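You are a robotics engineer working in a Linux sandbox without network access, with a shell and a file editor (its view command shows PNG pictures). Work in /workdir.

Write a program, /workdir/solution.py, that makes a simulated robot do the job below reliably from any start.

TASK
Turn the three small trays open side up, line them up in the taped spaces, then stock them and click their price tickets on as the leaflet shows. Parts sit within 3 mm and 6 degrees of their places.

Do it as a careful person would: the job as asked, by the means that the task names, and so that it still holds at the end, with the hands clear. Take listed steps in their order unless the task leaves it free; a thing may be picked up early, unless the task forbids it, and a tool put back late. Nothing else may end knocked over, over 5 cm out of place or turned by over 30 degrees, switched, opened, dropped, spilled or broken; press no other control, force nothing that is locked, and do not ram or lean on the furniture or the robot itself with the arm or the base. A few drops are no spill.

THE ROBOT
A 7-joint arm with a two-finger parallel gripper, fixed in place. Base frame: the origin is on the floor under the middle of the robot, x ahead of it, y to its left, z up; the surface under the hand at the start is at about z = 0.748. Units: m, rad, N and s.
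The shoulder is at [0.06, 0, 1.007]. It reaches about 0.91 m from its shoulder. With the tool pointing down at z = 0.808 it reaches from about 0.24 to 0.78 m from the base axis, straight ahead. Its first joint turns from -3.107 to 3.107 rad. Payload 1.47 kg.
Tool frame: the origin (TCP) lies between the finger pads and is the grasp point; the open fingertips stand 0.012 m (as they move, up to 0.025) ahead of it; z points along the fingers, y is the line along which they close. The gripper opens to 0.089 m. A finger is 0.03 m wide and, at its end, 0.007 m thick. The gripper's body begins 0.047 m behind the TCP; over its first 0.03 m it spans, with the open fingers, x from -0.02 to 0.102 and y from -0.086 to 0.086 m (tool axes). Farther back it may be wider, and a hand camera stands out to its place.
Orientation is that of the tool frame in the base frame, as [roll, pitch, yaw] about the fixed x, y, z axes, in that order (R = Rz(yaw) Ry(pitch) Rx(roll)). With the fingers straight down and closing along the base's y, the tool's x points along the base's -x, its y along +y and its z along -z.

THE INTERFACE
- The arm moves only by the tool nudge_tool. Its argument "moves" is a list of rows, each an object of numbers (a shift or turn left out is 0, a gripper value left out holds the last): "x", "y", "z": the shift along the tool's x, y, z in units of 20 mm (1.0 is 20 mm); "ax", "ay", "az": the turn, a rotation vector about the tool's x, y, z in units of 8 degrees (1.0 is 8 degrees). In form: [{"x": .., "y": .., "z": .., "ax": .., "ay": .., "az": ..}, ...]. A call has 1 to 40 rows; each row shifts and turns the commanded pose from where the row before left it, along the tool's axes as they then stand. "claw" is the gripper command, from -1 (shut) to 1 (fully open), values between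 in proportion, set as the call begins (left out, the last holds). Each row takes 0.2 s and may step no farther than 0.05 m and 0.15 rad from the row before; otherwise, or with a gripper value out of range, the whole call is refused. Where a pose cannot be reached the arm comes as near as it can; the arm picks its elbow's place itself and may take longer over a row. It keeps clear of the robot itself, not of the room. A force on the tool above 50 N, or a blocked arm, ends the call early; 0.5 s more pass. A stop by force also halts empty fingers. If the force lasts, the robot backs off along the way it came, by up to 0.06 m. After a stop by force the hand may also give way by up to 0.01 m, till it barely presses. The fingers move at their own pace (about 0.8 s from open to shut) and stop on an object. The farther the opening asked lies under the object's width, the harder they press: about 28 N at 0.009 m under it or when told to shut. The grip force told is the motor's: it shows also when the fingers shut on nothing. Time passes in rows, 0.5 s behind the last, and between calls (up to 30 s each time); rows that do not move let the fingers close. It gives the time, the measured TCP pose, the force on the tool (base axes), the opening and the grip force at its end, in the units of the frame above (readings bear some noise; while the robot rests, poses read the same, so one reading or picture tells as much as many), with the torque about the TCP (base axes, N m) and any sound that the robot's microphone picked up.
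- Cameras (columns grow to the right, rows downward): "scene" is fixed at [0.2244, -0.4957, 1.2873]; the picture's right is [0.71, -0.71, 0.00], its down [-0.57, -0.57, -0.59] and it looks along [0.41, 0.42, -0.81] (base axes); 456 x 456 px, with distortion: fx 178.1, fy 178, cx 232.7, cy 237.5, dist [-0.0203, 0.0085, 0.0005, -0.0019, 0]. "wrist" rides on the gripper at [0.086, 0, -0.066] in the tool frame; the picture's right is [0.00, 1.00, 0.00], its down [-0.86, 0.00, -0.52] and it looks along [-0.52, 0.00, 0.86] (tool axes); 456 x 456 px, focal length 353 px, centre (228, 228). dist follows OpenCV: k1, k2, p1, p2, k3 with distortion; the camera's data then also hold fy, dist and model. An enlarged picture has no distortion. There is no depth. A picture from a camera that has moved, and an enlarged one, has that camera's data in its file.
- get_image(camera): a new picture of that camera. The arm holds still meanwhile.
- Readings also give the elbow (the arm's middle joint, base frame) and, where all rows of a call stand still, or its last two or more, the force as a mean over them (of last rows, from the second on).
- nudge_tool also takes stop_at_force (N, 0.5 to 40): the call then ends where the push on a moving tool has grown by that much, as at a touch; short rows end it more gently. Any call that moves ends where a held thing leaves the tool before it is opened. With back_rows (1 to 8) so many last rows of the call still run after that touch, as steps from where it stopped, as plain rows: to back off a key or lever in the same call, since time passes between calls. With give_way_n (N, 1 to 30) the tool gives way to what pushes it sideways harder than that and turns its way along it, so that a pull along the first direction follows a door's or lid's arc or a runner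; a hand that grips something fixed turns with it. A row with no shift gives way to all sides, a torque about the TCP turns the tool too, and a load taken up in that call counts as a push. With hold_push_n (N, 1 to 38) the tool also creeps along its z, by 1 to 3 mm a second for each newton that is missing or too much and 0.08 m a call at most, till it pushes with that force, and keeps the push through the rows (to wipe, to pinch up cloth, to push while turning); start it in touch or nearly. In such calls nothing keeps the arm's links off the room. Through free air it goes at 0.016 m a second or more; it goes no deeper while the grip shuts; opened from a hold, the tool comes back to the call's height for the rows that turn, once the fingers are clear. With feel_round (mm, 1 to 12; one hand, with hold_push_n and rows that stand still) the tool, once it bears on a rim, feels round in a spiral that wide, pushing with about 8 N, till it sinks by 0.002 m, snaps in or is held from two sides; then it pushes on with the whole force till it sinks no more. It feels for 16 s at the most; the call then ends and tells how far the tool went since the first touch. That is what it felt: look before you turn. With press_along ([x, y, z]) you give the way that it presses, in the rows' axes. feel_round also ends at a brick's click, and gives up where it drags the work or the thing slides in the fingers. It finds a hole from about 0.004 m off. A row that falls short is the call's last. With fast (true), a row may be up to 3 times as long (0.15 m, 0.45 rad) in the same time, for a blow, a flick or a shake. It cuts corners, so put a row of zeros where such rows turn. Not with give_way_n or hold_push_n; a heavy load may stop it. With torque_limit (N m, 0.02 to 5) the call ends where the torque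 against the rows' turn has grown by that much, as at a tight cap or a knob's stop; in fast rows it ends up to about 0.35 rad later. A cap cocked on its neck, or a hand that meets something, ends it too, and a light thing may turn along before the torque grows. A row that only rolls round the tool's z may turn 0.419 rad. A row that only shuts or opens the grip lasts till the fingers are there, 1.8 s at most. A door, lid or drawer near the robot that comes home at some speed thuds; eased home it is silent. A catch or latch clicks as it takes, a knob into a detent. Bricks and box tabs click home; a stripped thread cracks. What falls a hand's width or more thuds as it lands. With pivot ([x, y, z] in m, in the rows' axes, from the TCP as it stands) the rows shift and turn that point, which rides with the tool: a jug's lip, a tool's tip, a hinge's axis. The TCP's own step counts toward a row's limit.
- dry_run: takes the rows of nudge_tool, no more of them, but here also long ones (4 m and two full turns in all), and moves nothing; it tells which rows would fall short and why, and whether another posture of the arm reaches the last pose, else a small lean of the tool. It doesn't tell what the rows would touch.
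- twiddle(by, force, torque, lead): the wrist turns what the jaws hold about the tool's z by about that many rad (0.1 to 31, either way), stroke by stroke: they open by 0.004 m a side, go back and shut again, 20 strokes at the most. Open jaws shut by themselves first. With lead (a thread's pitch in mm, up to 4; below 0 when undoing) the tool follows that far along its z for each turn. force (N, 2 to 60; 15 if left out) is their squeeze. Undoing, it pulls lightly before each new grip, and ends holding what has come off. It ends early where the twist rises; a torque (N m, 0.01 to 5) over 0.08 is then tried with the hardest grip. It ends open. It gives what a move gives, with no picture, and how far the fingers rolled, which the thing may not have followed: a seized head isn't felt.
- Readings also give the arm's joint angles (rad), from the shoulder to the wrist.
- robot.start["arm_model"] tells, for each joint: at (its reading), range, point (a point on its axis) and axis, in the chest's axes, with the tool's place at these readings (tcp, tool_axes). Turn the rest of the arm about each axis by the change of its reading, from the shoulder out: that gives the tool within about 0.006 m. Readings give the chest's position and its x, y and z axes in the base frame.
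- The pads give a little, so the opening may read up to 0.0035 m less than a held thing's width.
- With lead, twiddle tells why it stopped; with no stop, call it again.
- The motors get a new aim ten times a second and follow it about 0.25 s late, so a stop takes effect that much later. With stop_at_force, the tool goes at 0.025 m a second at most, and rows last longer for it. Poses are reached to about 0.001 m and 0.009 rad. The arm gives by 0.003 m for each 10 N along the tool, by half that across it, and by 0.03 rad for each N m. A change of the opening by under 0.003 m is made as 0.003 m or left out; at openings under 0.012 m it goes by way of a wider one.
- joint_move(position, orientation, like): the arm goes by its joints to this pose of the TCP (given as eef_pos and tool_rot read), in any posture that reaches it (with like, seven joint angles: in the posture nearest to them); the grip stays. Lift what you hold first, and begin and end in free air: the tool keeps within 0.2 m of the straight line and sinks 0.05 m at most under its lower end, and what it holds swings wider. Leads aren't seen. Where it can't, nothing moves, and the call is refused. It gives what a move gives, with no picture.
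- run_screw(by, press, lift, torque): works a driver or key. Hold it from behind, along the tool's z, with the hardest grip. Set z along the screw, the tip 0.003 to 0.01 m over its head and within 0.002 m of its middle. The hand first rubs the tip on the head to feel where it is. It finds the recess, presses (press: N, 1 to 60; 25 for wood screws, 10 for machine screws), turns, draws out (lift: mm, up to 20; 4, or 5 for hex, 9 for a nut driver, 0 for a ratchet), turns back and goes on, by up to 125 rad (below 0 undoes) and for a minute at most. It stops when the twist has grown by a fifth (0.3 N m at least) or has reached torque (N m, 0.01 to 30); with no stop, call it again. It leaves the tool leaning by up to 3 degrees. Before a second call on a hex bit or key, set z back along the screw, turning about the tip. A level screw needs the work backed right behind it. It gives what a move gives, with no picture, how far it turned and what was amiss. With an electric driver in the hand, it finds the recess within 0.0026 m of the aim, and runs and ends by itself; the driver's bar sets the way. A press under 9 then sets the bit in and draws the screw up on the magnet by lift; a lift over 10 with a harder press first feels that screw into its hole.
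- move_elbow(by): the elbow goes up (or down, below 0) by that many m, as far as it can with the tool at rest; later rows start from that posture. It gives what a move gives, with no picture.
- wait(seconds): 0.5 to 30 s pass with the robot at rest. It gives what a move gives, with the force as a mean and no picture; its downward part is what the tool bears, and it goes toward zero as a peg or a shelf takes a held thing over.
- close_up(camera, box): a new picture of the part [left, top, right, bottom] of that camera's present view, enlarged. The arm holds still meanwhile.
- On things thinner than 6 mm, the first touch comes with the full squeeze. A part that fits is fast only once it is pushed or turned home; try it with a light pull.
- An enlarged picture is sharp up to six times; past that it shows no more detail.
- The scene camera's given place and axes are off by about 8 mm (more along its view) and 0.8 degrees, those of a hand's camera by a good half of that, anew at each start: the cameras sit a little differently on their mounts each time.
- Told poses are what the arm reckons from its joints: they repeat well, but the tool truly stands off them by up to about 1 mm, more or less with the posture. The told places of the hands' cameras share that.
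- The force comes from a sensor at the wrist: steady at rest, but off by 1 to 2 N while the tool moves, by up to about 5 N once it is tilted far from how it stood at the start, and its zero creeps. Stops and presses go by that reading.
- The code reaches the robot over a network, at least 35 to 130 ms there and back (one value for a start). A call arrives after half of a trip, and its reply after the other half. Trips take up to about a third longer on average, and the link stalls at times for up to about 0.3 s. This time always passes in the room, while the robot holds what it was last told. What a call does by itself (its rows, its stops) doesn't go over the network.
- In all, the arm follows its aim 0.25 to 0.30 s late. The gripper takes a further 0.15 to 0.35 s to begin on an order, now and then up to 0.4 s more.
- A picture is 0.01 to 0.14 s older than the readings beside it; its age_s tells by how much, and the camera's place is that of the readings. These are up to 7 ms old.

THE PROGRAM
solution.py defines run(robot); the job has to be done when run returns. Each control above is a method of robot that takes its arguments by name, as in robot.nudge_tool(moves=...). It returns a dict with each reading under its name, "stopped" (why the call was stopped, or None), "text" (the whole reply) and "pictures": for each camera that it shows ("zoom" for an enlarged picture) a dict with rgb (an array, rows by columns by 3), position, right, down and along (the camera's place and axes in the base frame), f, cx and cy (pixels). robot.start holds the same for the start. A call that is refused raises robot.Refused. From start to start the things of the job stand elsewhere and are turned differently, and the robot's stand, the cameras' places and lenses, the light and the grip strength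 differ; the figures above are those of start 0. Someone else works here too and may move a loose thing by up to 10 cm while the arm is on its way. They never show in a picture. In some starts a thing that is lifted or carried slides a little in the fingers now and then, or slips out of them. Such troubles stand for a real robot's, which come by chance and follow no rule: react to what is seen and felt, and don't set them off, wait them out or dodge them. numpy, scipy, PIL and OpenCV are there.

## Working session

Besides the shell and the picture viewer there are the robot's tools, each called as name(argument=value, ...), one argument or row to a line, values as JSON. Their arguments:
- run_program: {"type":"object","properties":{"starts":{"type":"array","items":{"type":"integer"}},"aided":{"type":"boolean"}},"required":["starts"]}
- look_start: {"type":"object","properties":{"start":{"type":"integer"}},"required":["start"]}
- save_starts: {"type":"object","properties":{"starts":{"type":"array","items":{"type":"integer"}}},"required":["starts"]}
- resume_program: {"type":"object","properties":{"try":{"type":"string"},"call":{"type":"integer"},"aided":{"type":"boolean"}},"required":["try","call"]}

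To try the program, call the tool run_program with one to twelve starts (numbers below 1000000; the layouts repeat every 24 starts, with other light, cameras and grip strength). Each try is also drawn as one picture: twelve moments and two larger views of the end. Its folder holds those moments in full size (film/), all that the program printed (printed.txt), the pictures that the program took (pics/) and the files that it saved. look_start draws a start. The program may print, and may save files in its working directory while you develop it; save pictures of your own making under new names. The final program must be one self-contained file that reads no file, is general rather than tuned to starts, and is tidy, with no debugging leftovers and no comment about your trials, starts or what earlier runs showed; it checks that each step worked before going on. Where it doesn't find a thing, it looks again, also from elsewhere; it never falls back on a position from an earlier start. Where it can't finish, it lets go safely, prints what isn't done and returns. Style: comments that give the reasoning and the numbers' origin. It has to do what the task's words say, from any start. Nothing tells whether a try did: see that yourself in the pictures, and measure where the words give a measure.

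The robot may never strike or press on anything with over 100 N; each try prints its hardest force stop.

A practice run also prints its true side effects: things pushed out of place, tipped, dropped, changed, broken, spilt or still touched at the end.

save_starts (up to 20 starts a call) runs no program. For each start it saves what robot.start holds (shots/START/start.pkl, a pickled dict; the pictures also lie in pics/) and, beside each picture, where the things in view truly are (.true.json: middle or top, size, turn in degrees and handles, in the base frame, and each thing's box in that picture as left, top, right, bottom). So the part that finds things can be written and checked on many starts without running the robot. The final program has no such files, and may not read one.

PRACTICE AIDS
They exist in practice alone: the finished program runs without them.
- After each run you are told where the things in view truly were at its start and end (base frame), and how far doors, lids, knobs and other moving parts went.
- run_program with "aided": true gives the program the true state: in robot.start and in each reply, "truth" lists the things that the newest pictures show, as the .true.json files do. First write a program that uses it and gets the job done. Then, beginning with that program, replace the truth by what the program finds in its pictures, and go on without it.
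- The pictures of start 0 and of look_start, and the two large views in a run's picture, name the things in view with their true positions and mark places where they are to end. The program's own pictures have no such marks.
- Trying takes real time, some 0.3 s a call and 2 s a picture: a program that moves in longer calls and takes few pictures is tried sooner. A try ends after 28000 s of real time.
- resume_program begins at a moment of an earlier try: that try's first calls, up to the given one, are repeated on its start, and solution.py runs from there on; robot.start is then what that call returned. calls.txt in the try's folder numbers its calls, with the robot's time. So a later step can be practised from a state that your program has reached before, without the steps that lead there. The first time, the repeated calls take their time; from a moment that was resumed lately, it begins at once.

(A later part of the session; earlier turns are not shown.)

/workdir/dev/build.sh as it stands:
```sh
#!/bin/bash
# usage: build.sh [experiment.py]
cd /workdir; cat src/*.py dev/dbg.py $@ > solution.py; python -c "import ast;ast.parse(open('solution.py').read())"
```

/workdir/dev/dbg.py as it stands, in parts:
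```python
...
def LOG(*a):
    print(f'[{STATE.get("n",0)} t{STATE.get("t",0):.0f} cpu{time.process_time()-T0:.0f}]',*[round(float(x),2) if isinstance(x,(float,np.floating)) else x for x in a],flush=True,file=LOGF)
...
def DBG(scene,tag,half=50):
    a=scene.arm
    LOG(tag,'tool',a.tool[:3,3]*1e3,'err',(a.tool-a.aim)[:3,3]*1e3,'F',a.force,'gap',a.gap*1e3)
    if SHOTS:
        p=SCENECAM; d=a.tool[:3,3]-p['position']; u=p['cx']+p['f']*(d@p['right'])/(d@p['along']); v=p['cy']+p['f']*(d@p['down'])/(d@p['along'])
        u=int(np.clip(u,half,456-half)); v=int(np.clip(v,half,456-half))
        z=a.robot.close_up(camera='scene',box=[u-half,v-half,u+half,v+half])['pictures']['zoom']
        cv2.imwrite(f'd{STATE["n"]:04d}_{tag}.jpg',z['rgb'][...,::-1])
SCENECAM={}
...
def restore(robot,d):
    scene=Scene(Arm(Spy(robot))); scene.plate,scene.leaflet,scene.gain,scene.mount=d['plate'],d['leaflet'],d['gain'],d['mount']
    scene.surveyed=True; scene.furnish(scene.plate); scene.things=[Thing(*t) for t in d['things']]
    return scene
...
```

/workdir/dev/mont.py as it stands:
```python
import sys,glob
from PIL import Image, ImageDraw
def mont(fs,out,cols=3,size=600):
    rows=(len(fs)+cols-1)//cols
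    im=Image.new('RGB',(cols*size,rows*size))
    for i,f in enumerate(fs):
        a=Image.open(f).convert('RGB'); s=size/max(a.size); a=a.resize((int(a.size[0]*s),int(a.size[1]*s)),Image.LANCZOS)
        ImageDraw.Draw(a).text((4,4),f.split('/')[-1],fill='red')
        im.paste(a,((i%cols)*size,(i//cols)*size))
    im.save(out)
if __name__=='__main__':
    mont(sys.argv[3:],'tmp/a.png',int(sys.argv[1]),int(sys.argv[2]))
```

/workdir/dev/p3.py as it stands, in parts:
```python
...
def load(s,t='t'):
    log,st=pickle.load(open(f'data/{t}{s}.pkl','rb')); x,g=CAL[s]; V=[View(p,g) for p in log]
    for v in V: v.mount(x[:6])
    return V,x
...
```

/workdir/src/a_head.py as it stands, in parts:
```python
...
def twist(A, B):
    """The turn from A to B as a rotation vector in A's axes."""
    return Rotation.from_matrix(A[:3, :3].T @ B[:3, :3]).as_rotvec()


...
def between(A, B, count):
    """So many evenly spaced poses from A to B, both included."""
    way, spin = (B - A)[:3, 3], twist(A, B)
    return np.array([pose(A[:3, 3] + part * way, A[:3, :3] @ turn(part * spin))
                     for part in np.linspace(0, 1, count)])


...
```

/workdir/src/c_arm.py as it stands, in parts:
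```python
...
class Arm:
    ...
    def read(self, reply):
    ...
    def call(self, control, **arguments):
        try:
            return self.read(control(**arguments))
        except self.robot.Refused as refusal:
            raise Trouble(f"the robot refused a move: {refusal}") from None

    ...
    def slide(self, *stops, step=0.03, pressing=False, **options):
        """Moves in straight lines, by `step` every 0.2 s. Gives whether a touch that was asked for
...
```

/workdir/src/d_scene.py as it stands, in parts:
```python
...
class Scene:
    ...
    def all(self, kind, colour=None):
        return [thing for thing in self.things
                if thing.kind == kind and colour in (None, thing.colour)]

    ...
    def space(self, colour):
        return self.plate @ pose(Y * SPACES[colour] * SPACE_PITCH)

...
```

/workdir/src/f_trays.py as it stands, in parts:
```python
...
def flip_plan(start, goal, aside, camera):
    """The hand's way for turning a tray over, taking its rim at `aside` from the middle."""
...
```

```bash
cd /workdir; sed -n 100,115p runs/057_start42/calls.txt | cut -c1-200; cat dev/x27.py; ls runs/057_start42/n0*.pkl | head -20; cat src/d_scene.py
```

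```text
100 144.9 s joint_move
101 146.8 s joint_move
102 148.8 s joint_move
103 150.2 s nudge_tool
104 151.9 s nudge_tool
105 153.3 s nudge_tool
106 159.5 s nudge_tool
107 161.1 s nudge_tool
108 162.1 s nudge_tool
109 163.3 s nudge_tool
110 165.5 s nudge_tool
111 166.3 s nudge_tool
112 167.4 s wait
113 170.3 s nudge_tool
114 172.1 s nudge_tool
115 173.8 s joint_move
# data: tickets let fall on cartons of their own colour
def shots(scene,place,angles):
    out=[]; yaw=yaw_of(scene.plate)
    for tilt,az in [(0,0)]+[(t,a) for t in angles for a in (0,90,180,270)]:
        try: scene.go_look(place,0.28,leaned(Z,yaw+az*DEG,tilt*DEG))
        except Trouble: continue
        r=scene.arm.robot.get_image(camera='wrist'); p=dict(r['pictures']['wrist'])
        p={k:p[k] for k in ('position','right','down','along','f','cx','cy','rgb')}
        p['rgb']=cv2.imencode('.png',p['rgb'])[1]; p['tool']=scene.arm.tool; p['tag']=(tilt,az); p['truth']=r.get('truth'); out.append(p)
    return out
def save(scene,name,**k):
    pickle.dump(dict(things=pack(scene.things),plate=scene.plate,leaflet=scene.leaflet,gain=scene.gain,mount=scene.mount,tool=scene.arm.tool,q=scene.arm.posture,**k),open(name,'wb'))
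def sample_drop(scene,colour,rng,k):
    a=scene.arm
    for _ in range(6):
        clear_up(scene); t=see_ticket(scene,colour)
        if t.state=='askew': continue
        goals=[]
        for _ in range(12):
            tilt=rng.choice([0,0,0,25,45,-45])*DEG
            f=scene.space(colour)@flat(rng.uniform(-.06,.06),rng.uniform(-.09,.09),rng.uniform(0.072,0.09),rng.uniform(0,2*np.pi))@spun(Y*tilt)
            goals.append(Goal(len(goals)*2.0,replace(t,state='askew',frame=f),f))
        m=t.state=='up' and plan_move(scene,t,pressing_grips(),goals)
        if not m: stand_ticket(scene,t); continue
        take(scene,m); bring(scene,m); a.slide(m.put.path[-1],step=0.015); a.grip(0.03); a.slide(m.put.path[0]); scene.taken=None
        V=shots(scene,scene.space(colour)[:3,3]+0.04*Z,(30,48))
        save(scene,f'k{colour}{k}.pkl',views=V,colour=colour,drop=m.goal.body); LOG('SAMPLE',colour,k)
        L=[x for p in V for x in p['truth'] or [] if 'ticket' in str(x)]
        key=lambda x,w: next(v for kk,v in x.items() if w in kk)
        x=min(L,key=lambda x:np.linalg.norm(np.array(key(x,'middle'))-m.goal.body[:3,3])); LOG('TRUTH',x)
        mid=np.array(key(x,'middle')); yaw=key(x,'turn')*DEG-np.pi/2; top=scene.plate[2,3]+TRAY_FLOOR+CARTON[colour][2]
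        if abs(mid[2]-top-0.0245)<0.002: body=flat(*mid[:2],top,yaw)
        else: return False
        if k==1: return False
        t=scene.renew(None,Thing('ticket',colour,'askew',body,1)); m=plan_move(scene,t,pressing_grips(),[g for g in free_goals(scene,replace(t,state='up'),'up')])
        old=cover; globals()['cover']=lambda *a:(0,0)
        try: carry(scene,m)
        finally: globals()['cover']=old
        return True
def run(robot):
    scene=Scene(Arm(Spy(robot))); left=steps(scene); rng=np.random.default_rng(int(robot.start['pictures']['wrist']['rgb'].sum())%100000)
    while not left[0][0].startswith('click'):
        if not attempt(scene,*left.pop(0)): return
    for colour in SPACES:
        save(scene,f'k{colour}n.pkl',views=shots(scene,scene.space(colour)[:3,3]+0.04*Z,(30,48)),colour=colour)
    for colour in SPACES:
        for k in (0,1):
            again=False
            for _ in range(3):
                try: again=sample_drop(scene,colour,rng,k); break
                except Trouble as e: LOG('TROUBLE',e); scene.back_off()
                except Exception as e: LOG('ERROR',traceback.format_exc()); break
            if not again or STATE['t']>2200: break
        if STATE['t']>2200: break
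runs/057_start42/n0030.pkl
runs/057_start42/n0032.pkl
runs/057_start42/n0034.pkl
runs/057_start42/n0036.pkl
runs/057_start42/n0038.pkl
runs/057_start42/n0040.pkl
runs/057_start42/n0042.pkl
runs/057_start42/n0051.pkl
runs/057_start42/n0054.pkl
runs/057_start42/n0063.pkl
runs/057_start42/n0066.pkl
runs/057_start42/n0076.pkl
runs/057_start42/n0086.pkl
runs/057_start42/n0088.pkl
runs/057_start42/n0099.pkl
# --------------------------------------------------------------------------------- the scene

def viewpoint(target, toward, distance, side):
    """The tool's pose with the camera at `distance` from the target, in the direction `toward`,
    and standing out from the hand toward `side`."""
    up = unit(side - toward * (side @ toward))
    z = np.sin(CAMERA_TILT) * up - np.cos(CAMERA_TILT) * toward
    T = tool_pose(target + distance * toward, np.cross(up, toward), z)
    return T @ pose(-CAMERA)


def leaned(direction, azimuth, angle):
    return turn(np.cross(Z, heading(azimuth)) * angle) @ direction


def over(point, frame, middle, half):
    """Whether a point is over a rectangle that has its middle on the frame's x axis."""
    return (np.abs(apply(inverse(frame), point)[:2] - (middle, 0)) < half).all()


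# The usual ways to rest, each with the turn about the frame's z that tells it from the others.
RESTS = {"carton": [("up", 0)], "ticket": [("up", 0), ("lying", 0), ("lying", np.pi)]}


class Scene:
    """What is known of the bench, and how the hand gets about over it and looks at it."""

    def __init__(self, arm):
        self.arm, self.things = arm, []
        self.gain, self.mount = np.ones(3), np.zeros(6)
        self.plate = self.leaflet = None
        self.clicked = set()        # the colours of the tickets that have held against a pull
        self.surveyed = False       # things that turn up after that may have fallen anyhow
        self.taken = None           # what has been picked up and not put down
        self.strays = []            # the colours and places that the last picture left unexplained
        self.failures, self.rng = 0, np.random.default_rng(0)
        # Until the plate is found, the hand keeps over everything that may stand on the bench.
        self.ground = Solid.of(((0.2, -1, 0), (1.2, 1, PLATE_TOP + 0.08)))
        self.walls = Solid.of(((0.66, -1, 0), (1.2, 1, PLATE_TOP + 0.27)))
        shoulder = arm.model.shoulder
        self.column = Solid.of((shoulder - (0.07, 0.07, 0.4), shoulder + 0.07))

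    # What stands where

    def solids(self, *but):
        return sum((thing.solid for thing in self.things if thing not in but), Solid())

    def obstacles(self, *but):
        return self.ground + self.walls + self.column + self.solids(*but)

    def stock(self):
        """The room that the trays' cartons take up, or will."""
        (a, b, _), solid = TRAY_RIM, Solid()
        for tray in self.all("tray"):
            top = TRAY_FLOOR + CARTON[tray.colour][2]
            solid += Solid.of(((-a, -b, 0), (a, b, top))).moved(tray.frame)
        return solid

    def all(self, kind, colour=None):
        return [thing for thing in self.things
                if thing.kind == kind and colour in (None, thing.colour)]

    def loose(self, *but):
        return [thing for thing in self.things if thing.kind != "tray" and thing not in but]

    def missing(self, colour):
        """The kinds of which not all of that colour are known."""
        return [kind for kind in NUMBER if len(self.all(kind, colour)) < NUMBER[kind]]

    def renew(self, old, new):
        self.things = [thing for thing in self.things + [new] if thing not in (old, None)]
        return new

    def space(self, colour):
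        return self.plate @ pose(Y * SPACES[colour] * SPACE_PITCH)

    def outward(self, point):
        """The azimuth of a point as seen from the shoulder."""
        x, y, _ = point - self.arm.model.shoulder
        return np.arctan2(y, x)

    def tray_at(self, point):
        return next((tray for tray in self.all("tray")
                     if over(point, tray.frame, 0, TRAY_RIM[:2])), None)

    def inside(self, tray):
        return [thing for thing in self.loose() if tray and self.tray_at(thing.place) is tray]

    def floor(self, point):
        """The height of what a thing at this point rests on; None where nothing can rest."""
        if self.tray_at(point) and self.tray_at(point).state == "up":
            return self.plate[2, 3] + TRAY_FLOOR
        if over(point, self.plate, PLATE_MIDDLE, PLATE_HALF):
            return self.plate[2, 3]
        if self.leaflet is not None and over(point, self.leaflet, 0.2, (0.195, LEAFLET_HALF)):
            return None
        on_bench = over(point, self.plate, np.mean(BENCH_X), (np.ptp(BENCH_X) / 2, BENCH_Y))
        return self.plate[2, 3] - PLATE_THICK if on_bench else None

    # Getting about

    def whim(self):
        """Added to the costs of choices, so that what has just failed is tried in another way."""
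        return 0.5 * self.failures * self.rng.random()

    def clearance(self, postures, body, obstacles):
        """The least gap to the obstacles that the arm, with `body` in its tool frame, leaves."""
        model = self.arm.model
        return min(body.moved(model.forward(postures)[0]).spacing(obstacles),
                   model.links(postures).spacing(self.ground + self.walls + self.solids()))

    def routes(self, start, goal, body, *but, straight=False):
        """Clear ways from one posture to another, each a list of postures with the joints moving
        evenly in between. The `straight` ways keep the TCP over the line between the ends, and so
        over the bench. Where the direct way isn't clear, the arm is first drawn in and up, and at
        last also swung away from the wall."""
        model, obstacles = self.arm.model, self.obstacles(*but)
        margin = min(0.012, self.clearance([start, goal], body, obstacles) - 0.001)

        def clear(stops):
            legs = (np.linspace(a, b, 3 + int(np.abs(b - a).max() / 0.04))
                    for a, b in zip([start] + stops, stops))
            return all(self.clearance(leg, body, obstacles) > margin for leg in legs)

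        def drawn_in(q, part, swing):
            return q + part * np.array([-swing * q[0], -0.55 - q[1], -q[2], 1.9 - q[3], 0, 0, 0])

        for rise in (0, 0.03, 0.07, 0.12) if straight else ():
            even = np.linspace(start, goal, 3 + int(np.abs(goal - start).max() / 0.35))
            poses = model.forward(even)[0]
            poses[:, :3, 3] = np.linspace(poses[0, :3, 3], poses[-1, :3, 3], len(even)) + rise * Z
            postures, arrived = model.solve(poses[1:-1], even[1:-1])
            if arrived.all() and all(map(model.in_reach, poses[1:-1])) and clear([*postures, goal]):
                yield [*postures, goal]
        detours = sorted(product((0, 0.12, 0.3, 0.6, 1), repeat=2), key=sum)
        for swing, parts in product((0, 0.7), detours):
            stops = [drawn_in(q, part, swing) for q, part in zip((start, goal), parts) if part]
            if clear([*stops, goal]):
                yield [*stops, goal]

    def travel(self, T, posture, load=None):
        """Takes the tool, and a load in its frame, to a pose. No joint turns by more than 1.2 rad
        in one call, so that the robot has no reason to choose another way than the checked one.
        A load goes straight, and in steps of 60 mm, which are slow: should it slip, it isn't flung
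        off the bench."""
        arm = self.arm
        body = hand(max(arm.opening, round(arm.gap, 3))) + (load or Solid())
        stops = next(self.routes(arm.posture, posture, body, straight=bool(load)), None)
        if stops is None:
            raise Trouble("no clear way there")
        postures = []
        for a, b in zip([arm.posture] + stops, stops):
            length = apart(*arm.model.forward([a, b])[0]) if load else 0
            count = 1 + int(max(np.abs(b - a).max() / 1.2, length / 0.06))
            postures += list(np.linspace(a, b, count + 1)[1:])
        for stop, q in zip([*arm.model.forward(postures)[0][:-1], T], postures):
            arm.swing(stop, q)

    def postures_along(self, path, near=None):
        """Postures along a path of tool poses; None if the arm can't follow it. They are sought
        from either end: close to the robot, the path's end may need the elbow swung aside."""
        model, obstacles = self.arm.model, self.ground + self.walls + self.solids()
        for way in (1, -1):
            for start in model.postures(path[::way][0], self.arm.posture if near is None else near):
                postures = model.follow(start, path[::way])
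                if postures is not None and model.links(postures).spacing(obstacles) > 0.005:
                    return postures[::way]
        return None

    def posture_for(self, path, body, obstacles, margin):
        """The same, if `body` (in the tool frame) also keeps a margin to the obstacles."""
        if all(map(self.arm.model.in_reach, path)) and body.moved(path).spacing(obstacles) > margin:
            return self.postures_along(path)
        return None

    def back_off(self):
        """After trouble: sets down what the hand may hold, opens a little, and rises."""
        arm = self.arm
        for _ in range(3):
            try:
                arm.call(arm.robot.wait, seconds=0.5)
                if arm.holding:
                    height = arm.aim[2, 3] - PLATE_TOP + PLATE_THICK
                    low, bench = (shifted(arm.aim, -Z * max(0, height - left)) for left in (0.2, 0))
                    arm.slide(low, pressing=True)
                    arm.slide(bench, step=0.003, stop_at_force=4, pressing=True)
                    arm.grip(min(OPEN, arm.gap + 0.008))
                back = arm.aim @ pose(-0.02 * Z)
                arm.slide(back, shifted(back @ pose(-0.02 * Z), 0.06 * Z), step=0.01, pressing=True)
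                return
            except Trouble as trouble:
                if arm.short and not arm.holding:       # it is as high as it reaches
                    return
                print(f"While backing off: {trouble}.")

    # Looking

    def snap(self):
        """A picture from where the hand is."""
        screen = fingers(round(self.arm.gap, 3)).moved(self.arm.tool)
        return View(self.arm.picture(), screen, self.gain, self.mount)

    def go_look(self, target, distance, toward=Z, side=None):
        """Takes the camera to see the target from a direction, or as nearly so as the arm can.
        The sides lie 10 degrees off the plate's edges: pixel rows along an edge make it step.
        With the elbow bent by over 2.55 rad the hand would come too near the arm itself."""
        arm, outward = self.arm, self.outward(target)
        sides = np.radians(range(10, 360, 40)) if side is None else side + np.radians([0, 20, -20])
        present, trials = yaw_of(arm.tool), []
        for lean, azimuth, farther in product(range(-40, 41, 10), sides, (0, 0.06)):
            cost = (abs(lean) / 10 + farther * 20 + 0.15 * abs(wrap(azimuth - present))
                    + 0.3 * abs(wrap(azimuth - (outward if side is None else side))) + self.whim())
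            trials.append((cost, lean * DEG, distance + farther, heading(azimuth)))
        trials.sort(key=lambda trial: trial[0])
        obstacles = self.obstacles()
        for steeper, (_, lean, *rest) in product((0, 1, 10), trials):
            T = viewpoint(target, leaned(unit(toward + steeper * Z), outward, lean), *rest)
            postures = self.posture_for([T], hand(OPEN), obstacles, 0.02)
            if (postures is not None and postures[0, 3] < 2.55
                    and any(self.routes(arm.posture, postures[0], hand(OPEN)))):
                arm.grip(OPEN)
                return self.travel(T, postures[0])
        raise Trouble("no place to look from")

    def view(self, target, distance, toward=Z):
        self.go_look(target, distance, toward)
        return self.snap()

    def look(self, target, distance, toward=Z):
        self.notice(self.view(target, distance, toward))

    def in_plain_sight(self, point, view):
        """What stands in a tray shows well only from above that tray."""
        tray = self.tray_at(point)
        return not tray or np.linalg.norm((view.eye - tray.place)[:2]) < 0.08

    def notice(self, view):
        """Brings the cartons and tickets up to date with a picture. Those that it shows well are
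        fitted anew. One that no longer fits is kept only if its colour is still there and nothing
        explains that better: a lamp's sheen can hide half of a carton."""
        doubtful = []
        for thing in self.loose():
            others = self.obstacles(thing)
            if self.in_plain_sight(thing.place, view) and cover(thing, view, others)[0] > 0.75:
                fit = refine(thing, [view], others, reaches=(0.004, 0.0015, 0.001))
                coloured = cover(fit, view, others)[1]
                sure = fit.quality > 0.85 and coloured > 0.3
                self.renew(thing, oriented(fit, [view]) if sure else None)
                if not sure and coloured > (0.3 if fit.quality > 0.6 else 0.7):
                    doubtful.append(fit if fit.quality > 0.6 else replace(thing, quality=0.6))
        self.strays = []
        for colour in SPACES:
            self.discover(view, colour)
        for thing in doubtful:
            rivals = [other for other in self.loose()
                      if other.colour == thing.colour and other.solid.spacing(thing.solid) < -0.003]
            if all(other.quality < thing.quality for other in rivals):
                self.things = [other for other in self.things if other not in rivals] + [thing]

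    def discover(self, view, colour):
        """Adds the things behind the patches of a colour that no known thing explains."""
        pixel = view.pixel(view.on_level(view.centre, PLATE_TOP))
        unknown = np.ones(view.clear.shape, np.uint8)
        for thing in self.all("carton", colour) + self.all("ticket", colour):
            if cover(thing, view, Solid())[1] > 0.3:
                unknown &= 1 - view.draw(thing.parts())
        for _ in range(10):
            # Opening by 12 mm drops the tape, and the fringes left round known things.
            evidence = view.patches[colour] * unknown
            left = np.uint8(evidence * view.clear > 0.5)
            left = cv2.morphologyEx(left, cv2.MORPH_OPEN, disc(0.006 / pixel))
            count, labels, stats, middles = cv2.connectedComponentsWithStats(left)
            i = 1 + stats[1:, 4].argmax() if count > 1 else 0
            if not i or stats[i, 4] * pixel ** 2 < 0.0009:      # a tray's sticker is 6 cm2
                return
            patch, others = np.uint8(labels == i), self.solids()
            middle = view.on_level(middles[i], PLATE_TOP + 0.02)
            level = self.floor(middle)
            if level is not None and self.in_plain_sight(middle, view):
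                place = view.on_level(middles[i], level + 0.02) - 0.02 * Z
                reach = max(0.025, stats[i, 2:4].max() * pixel / 2 - 0.02)
                evidence *= cv2.dilate(patch, disc(0.020 / pixel))
                thing = identify(colour, place, reach, view, evidence, others)
                if thing and explains(thing, patch, view, others):
                    self.things.append(replace(oriented(thing, [view]), new=self.surveyed))
                    patch = view.draw(thing.parts())
                else:
                    self.strays.append((colour, middle))
            unknown &= 1 - patch

    def examine(self, colour, place, guess=None, reach=0.028):
        """Looks at a place from above and from the sides, and makes out the thing of that colour
        within `reach` and how it lies. It is first taken to be the `guess`, resting as usual."""
        def from_sides(*degrees):
            return [self.view(place, 0.28, leaned(Z, yaw + side * DEG, 28 * DEG))
                    for side in degrees]

        yaw = yaw_of(guess.frame if guess else self.plate)
        views = [self.view(place, 0.28), *from_sides(0, 180)]
        others, fits = self.obstacles(guess), []
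        if guess and guess.state != "askew":
            fits = [refine(replace(guess, state=state, frame=guess.frame @ spun(Z * half)),
                           views, others) for state, half in RESTS[guess.kind]]
        elif guess:
            fits = [refine(guess, views, others, level=False)]
        best = max(fits, key=lambda fit: fit.quality, default=None)
        LOG('examine', colour, guess and guess.kind, [round(f.quality, 2) for f in fits], apply(inverse(self.plate), place) * 1e3)
        if not best or best.quality < 0.85:
            views += from_sides(90, -90)
            self.renew(guess, None)
            fits = [refine(fit, views, others, level=fit.state != "askew") for fit in fits]
            fits += self.tumbled(colour, place, reach, views)
            # A free pose fits anything a little better than a resting one does.
            best = max(fits, key=lambda fit: fit.quality - 0.1 * (fit.state == "askew"),
                       default=None)
        self.renew(guess, None)
        KEEP(self, views, colour, place, guess)
        if not best or best.quality < 0.6:
            return None
        if best.kind == "carton":
            if best.state == "askew":       # its ends tell which side is its top
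                views += [self.view(best.centre, 0.28, unit(Z + 0.6 * end * best.body[:3, 0]))
                          for end in (1, -1)]
            quarters = quarter_turns(best, views, others)
            if quarters:
                rolled = best.body @ about(best.middle, X * quarters * np.pi / 2)
                best = replace(best, state="askew", frame=rolled)
                best = refine(best, views, others, level=False)
        best = oriented(self.at_rest(best, views, others), views)
        LOG('examined', str(best), best.state, best.quality, apply(inverse(self.plate), best.place) * 1e3, 'z', best.body[:3, 2], 'x', best.body[:3, 0])
        SHOW(self, views, [best], 'exam')
        return self.renew(None, replace(best, new=False))

    def make_sure(self, things):
        """Examines those that one picture from above doesn't settle."""
        for thing in things:
            if thing.new or thing.quality < 0.8:
                self.examine(thing.colour, thing.place, thing)

    def tumbled(self, colour, place, reach, views):
        """Fits, in any pose, of the things of that colour that aren't known to be elsewhere."""
        known = sum((thing.solid for thing in self.loose() if thing.colour == colour), Solid())
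        others, found = self.obstacles(), []
        middle = thickest(views, place, reach, colour, known, others)
        lines = [fan(view, middle, colour, known, others) for view in views]
        for kind in self.missing(colour) or NUMBER:
            thing = Thing(kind, colour, "askew", pose(middle), among=known)
            found += tumble(thing, lines, others, self.rng)[:5]
        enough = max(0.4, max(score for score, _ in found) - 0.1)
        fits = [refine(thing, views, others, level=False)
                for score, thing in found if score > enough]
        LOG('tumbled', [(t.kind[0], round(float(s), 2)) for s, t in found], [round(f.quality, 2) for f in fits])
        return [fit for fit in fits if fit.solid.spacing(others) > -0.008]

    def at_rest(self, thing, views, others):
        """A thing that was fitted as askew, in its usual state if it is in one."""
        for state, half in RESTS[thing.kind] if thing.state == "askew" else ():
            frame = thing.body @ spun(Z * half) @ inverse(LAID if state == "lying" else np.eye(4))
            (x, y, z), level = frame[:3, 3], self.floor(frame[:3, 3])
            if frame[2, 2] > np.cos(10 * DEG) and level is not None and abs(z - level) < 0.006:
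                resting = replace(thing, state=state, frame=flat(x, y, level, yaw_of(frame)))
                fit = refine(resting, views, others)
                if fit.quality > thing.quality - 0.12:
                    return fit
        return thing

    def survey(self):
        """Looks over the strip behind the plate from end to end, and beside the plate's ends."""
        start = np.sign(apply(inverse(self.plate), self.arm.tool[:3, 3])[1]) or 1
        for y in start * np.linspace(0.5, -0.5, 6):
            self.look(apply(self.plate, (0.20 - 0.06 * (abs(y) > 0.4), y, 0)), 0.42)
        self.surveyed = True

    def search(self, colour, found):
        """Looks over the whole bench, beginning near the hand, till a thing of that colour is
        `found`; the second time at a slant, which moves a lamp's sheen. On cartons of its own
        colour a thing doesn't show from above, so their tray is examined from the sides."""
        start = self.arm.tool[:3, 3]
        places = apply(self.plate, lattice((0, 0.19, 0.36), np.arange(-2, 3) * SPACE_PITCH, 0))
        places = sorted(places.reshape(-1, 3), key=lambda at: np.linalg.norm((at - start)[:2]))
        tried = []
        for toward, place in product((Z, leaned(Z, 1.0, -10 * DEG)), places):
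            if found():
                break
            self.look(place, 0.42, toward)
            stock = set(self.inside(self.tray_at(place))) & set(self.all("carton", colour))
            if stock and not found():
                self.examine(colour, place + 0.04 * Z, reach=0.13)
            for stray in [stray for shade, stray in self.strays if shade == colour]:
                if not found() and all(np.linalg.norm(stray - other) > 0.02 for other in tried):
                    tried.append(stray)
                    self.examine(colour, stray)
        return found()

    def get_bearings(self):
        """Finds the plate, the camera's mount, the leaflet and the trays."""
        arm, shots = self.arm, []

        def shoot(target, distance, side, lean=0):
            self.go_look(target, distance, leaned(Z, side * DEG, lean * DEG), side * DEG)
            shots.append((arm.picture(), arm.tool))

        def views():
            return [View(picture, fingers(OPEN).moved(tool), self.gain, self.mount)
                    for picture, tool in shots]

        for x in (0.53, 0.42, 0.60):
            for y, side in ((0.25, 12), (0, -8), (-0.25, -12)):
                shoot(np.array([x, y, PLATE_TOP]), 0.53, side)
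            self.gain = white_balance([picture for picture, _ in shots])
            score, plate = find_plate(views())
            if score > 0.6:     # a plate scores 0.9 to 1.4
                break
        else:
            raise Trouble("the plate isn't to be seen")
        overviews = len(shots)
        self.furnish(plate)
        self.walls += Solid.of(((-0.2, -0.6, 0), (0.3, 0.6, 0.08)),
                               ((0.24, -0.6, 0), (0.5, 0.6, 0.27))).moved(plate)
        # Views with the camera on all sides of the hand tell its mount from the plate's place.
        for distance in (0.30, 0.36):
            for y, side, lean in ((-0.119, -110, -10), (-0.119, -20, 31), (0, 35, 10),
                                  (0.119, 20, 31), (0.119, 110, -10)):
                shoot(apply(plate, (0.02, y, 0)), distance, side, lean)
            self.plate, self.mount, miss = calibrate(views(), plate, shots[0][1])
            if miss < 0.4:      # a good fit misses by 0.2 px
                break
        else:
            raise Trouble("the tape can't be made out")
        for x in (0.26, 0.34):
            for y in (0.2, -0.2):
                shoot(apply(self.plate, (x, y, 0)), 0.42, 8, -8)
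            self.leaflet = find_leaflet(views(), self.plate)
            if self.leaflet is not None:
                break
        self.furnish(self.plate)
        for colour in SPACES:
            middle = self.space(colour)[:3, 3]
            near = sorted(views()[:overviews], key=lambda view: np.linalg.norm(view.eye - middle))
            tray = find_tray(near[:2], middle, 0.1)
            self.things.append(replace(tray or Thing("tray", colour, "down", self.space(colour)),
                                       colour=colour))

    def furnish(self, plate):
        """Sets up the fixed obstacles: bench, plate and studs; wall and leaflet."""
        (a, b), low = PLATE_HALF, -PLATE_THICK
        spans = [((BENCH_X[0], -1, low - 0.1), (1, 1, low)),
                 ((PLATE_MIDDLE - a, -b, low), (PLATE_MIDDLE + a, b, 0))]
        spans += [((STUD_X - 0.003, k * SPACE_PITCH + y - 0.003, 0),
                   (STUD_X + 0.003, k * SPACE_PITCH + y + 0.003, STUD_HEIGHT))
                  for k in SPACES.values() for y in (-0.025, 0.025)]
        self.ground = Solid.of(*spans).moved(plate)
        self.walls = Solid.of(((-0.4, BENCH_Y, low), (1, 1, 1))).moved(plate)
        if self.leaflet is not None:    # all that lies behind its face, with 3 mm to spare
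            half = LEAFLET_HALF + 0.003
            sheet = Solid.of(((-0.003, -half, 0), (0.2, half, LEAFLET_LENGTH)))
            self.walls += sheet.moved(self.leaflet @ spun(Y * LEAFLET_LEAN))
```

```bash
cd /workdir; cat > dev/x28.py <<'E'
# diagnosis: the lift in single steps, with close-ups
def run(robot):
    d=pickle.load(open('/workdir/runs/057_start42/n0099.pkl','rb')) if False else D
    scene=restore(robot,d); a=scene.arm
    p=a.robot.get_image(camera='scene')['pictures']['scene']
    SCENECAM.update({k:np.array(v) for k,v in p.items() if k in ('position','right','down','along','f','cx','cy')})
    globals()['SHOTS']=True
    tray=scene.all('tray','yellow')[0]
    path,_=flip_plan(tray.frame,scene.space('yellow'),0,1)
    alt,_=flip_plan(tray.frame,scene.space('yellow'),0,-1)
    if np.linalg.norm(twist(alt[-8],a.tool))<np.linalg.norm(twist(path[-8],a.tool)): path=alt
    _, hook, under, *lever, half_shut, shut, lifted, swung, _, _, _, above, down = path
    a.aim=shut; a.opening=0
    DBG(scene,'jam',60)
    for T in between(shut,lifted,9)[1:]:
        try: a.slide(T,step=0.005)
        except Trouble as e: LOG('T',e)
        DBG(scene,'up',60)
    a.call(a.robot.wait,seconds=1); DBG(scene,'end',60)
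E
python - <<'E'
import pickle,base64
d=open('/workdir/runs/057_start42/n0099.pkl','rb').read()
open('/workdir/tmp/D.py','w').write(f"import base64\nD=pickle.loads(base64.b64decode({base64.b64encode(d)!r}))\n")
E
dev/build.sh tmp/D.py dev/x28.py
```

```text
(no output)
```

resume_program(
  try="057_start42",
  call=109,
)

```text
start 42: the program ran to its end; ended at 173 s after 20 calls; force stops 0; side effects: row tray is still touched; picture: runs/058_start42/film.png
truly, at the start (base frame, m): 
truly, at the end (base frame, m): small basket tray middle [0.47, 0.194, 0.786], turned -88.0 degrees; small basket tray middle [0.464, -0.056, 0.862], turned -88.0 degrees; small basket tray middle [0.469, -0.304, 0.786], turned -88.0 degrees; dish bar pack middle [0.685, 0.116, 0.76], turned -7.0 degrees; dish bar pack middle [0.701, 0.043, 0.76], turned -8.0 degrees; dish bar pack middle [0.709, -0.029, 0.76], turned -1.0 degrees; scrub pad pack middle [0.686, -0.111, 0.767], turned -10.0 degrees; scrub pad pack middle [0.69, -0.19, 0.767], turned -7.0 degrees; scrub pad pack middle [0.698, -0.253, 0.767], turned 0.0 degrees; laundry bar pack middle [0.696, 0.47, 0.763], turned -77.0 degrees; laundry bar pack middle [0.74, 0.285, 0.763], turned -11.0 degrees; price ticket middle [0.674, -0.313, 0.747], turned -175.0 degrees; price ticket middle [0.654, -0.42, 0.747], turned 83.0 degrees; price ticket middle [0.82, -0.406, 0.747], turned -83.0 degrees; leaflet middle [0.874, -0.082, 0.873], turned -91.0 degrees
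```

```bash
cd /workdir; cat runs/058_start42/log.txt; python dev/mont.py 4 380 runs/058_start42/d0*.jpg
```

```text
[1 t0 cpu0] jam tool [449.5 -55.4 905.7] err [-1.  -0.2  2.1] F [-2.5 -0.3  7.4] gap 32.3
[3 t164 cpu0] up tool [448.7 -56.1 910.5] err [-1.2 -0.8  2.9] F [-3.1  0.  10.4] gap 30.4
[5 t165 cpu0] up tool [448.5 -55.1 910.3] err [-0.8  0.2 -1.3] F [ 0.8 -0.8 -0.5] gap 2.9
[7 t166 cpu0] up tool [448.5 -55.3 915.4] err [-0.1  0.  -0.2] F [ 0.2 -0.3 -0.7] gap 2.9
[9 t167 cpu0] up tool [448.3 -55.4 919.3] err [ 0.3 -0.1 -0.3] F [ 0.1 -0.2 -0.8] gap 2.9
[11 t168 cpu0] up tool [448.7 -55.3 923.5] err [ 1.3  0.1 -0.1] F [ 0.2 -0.3 -0.7] gap 2.9
[13 t169 cpu0] up tool [446.8 -55.6 927.2] err [ 0.  -0.2 -0.4] F [ 0.3 -0.5 -0.7] gap 2.9
[15 t170 cpu0] up tool [446.7 -55.6 931.4] err [ 0.5 -0.2 -0.2] F [ 0.3 -0.5 -0.8] gap 2.9
[17 t171 cpu0] up tool [446.5 -55.4 935.5] err [ 1.   0.  -0.1] F [ 0.2 -0.5 -0.8] gap 2.9
[19 t173 cpu0] end tool [446.5 -55.4 935.4] err [ 1.   0.  -0.2] F [ 0.3 -0.5 -0.6] gap 2.9
```

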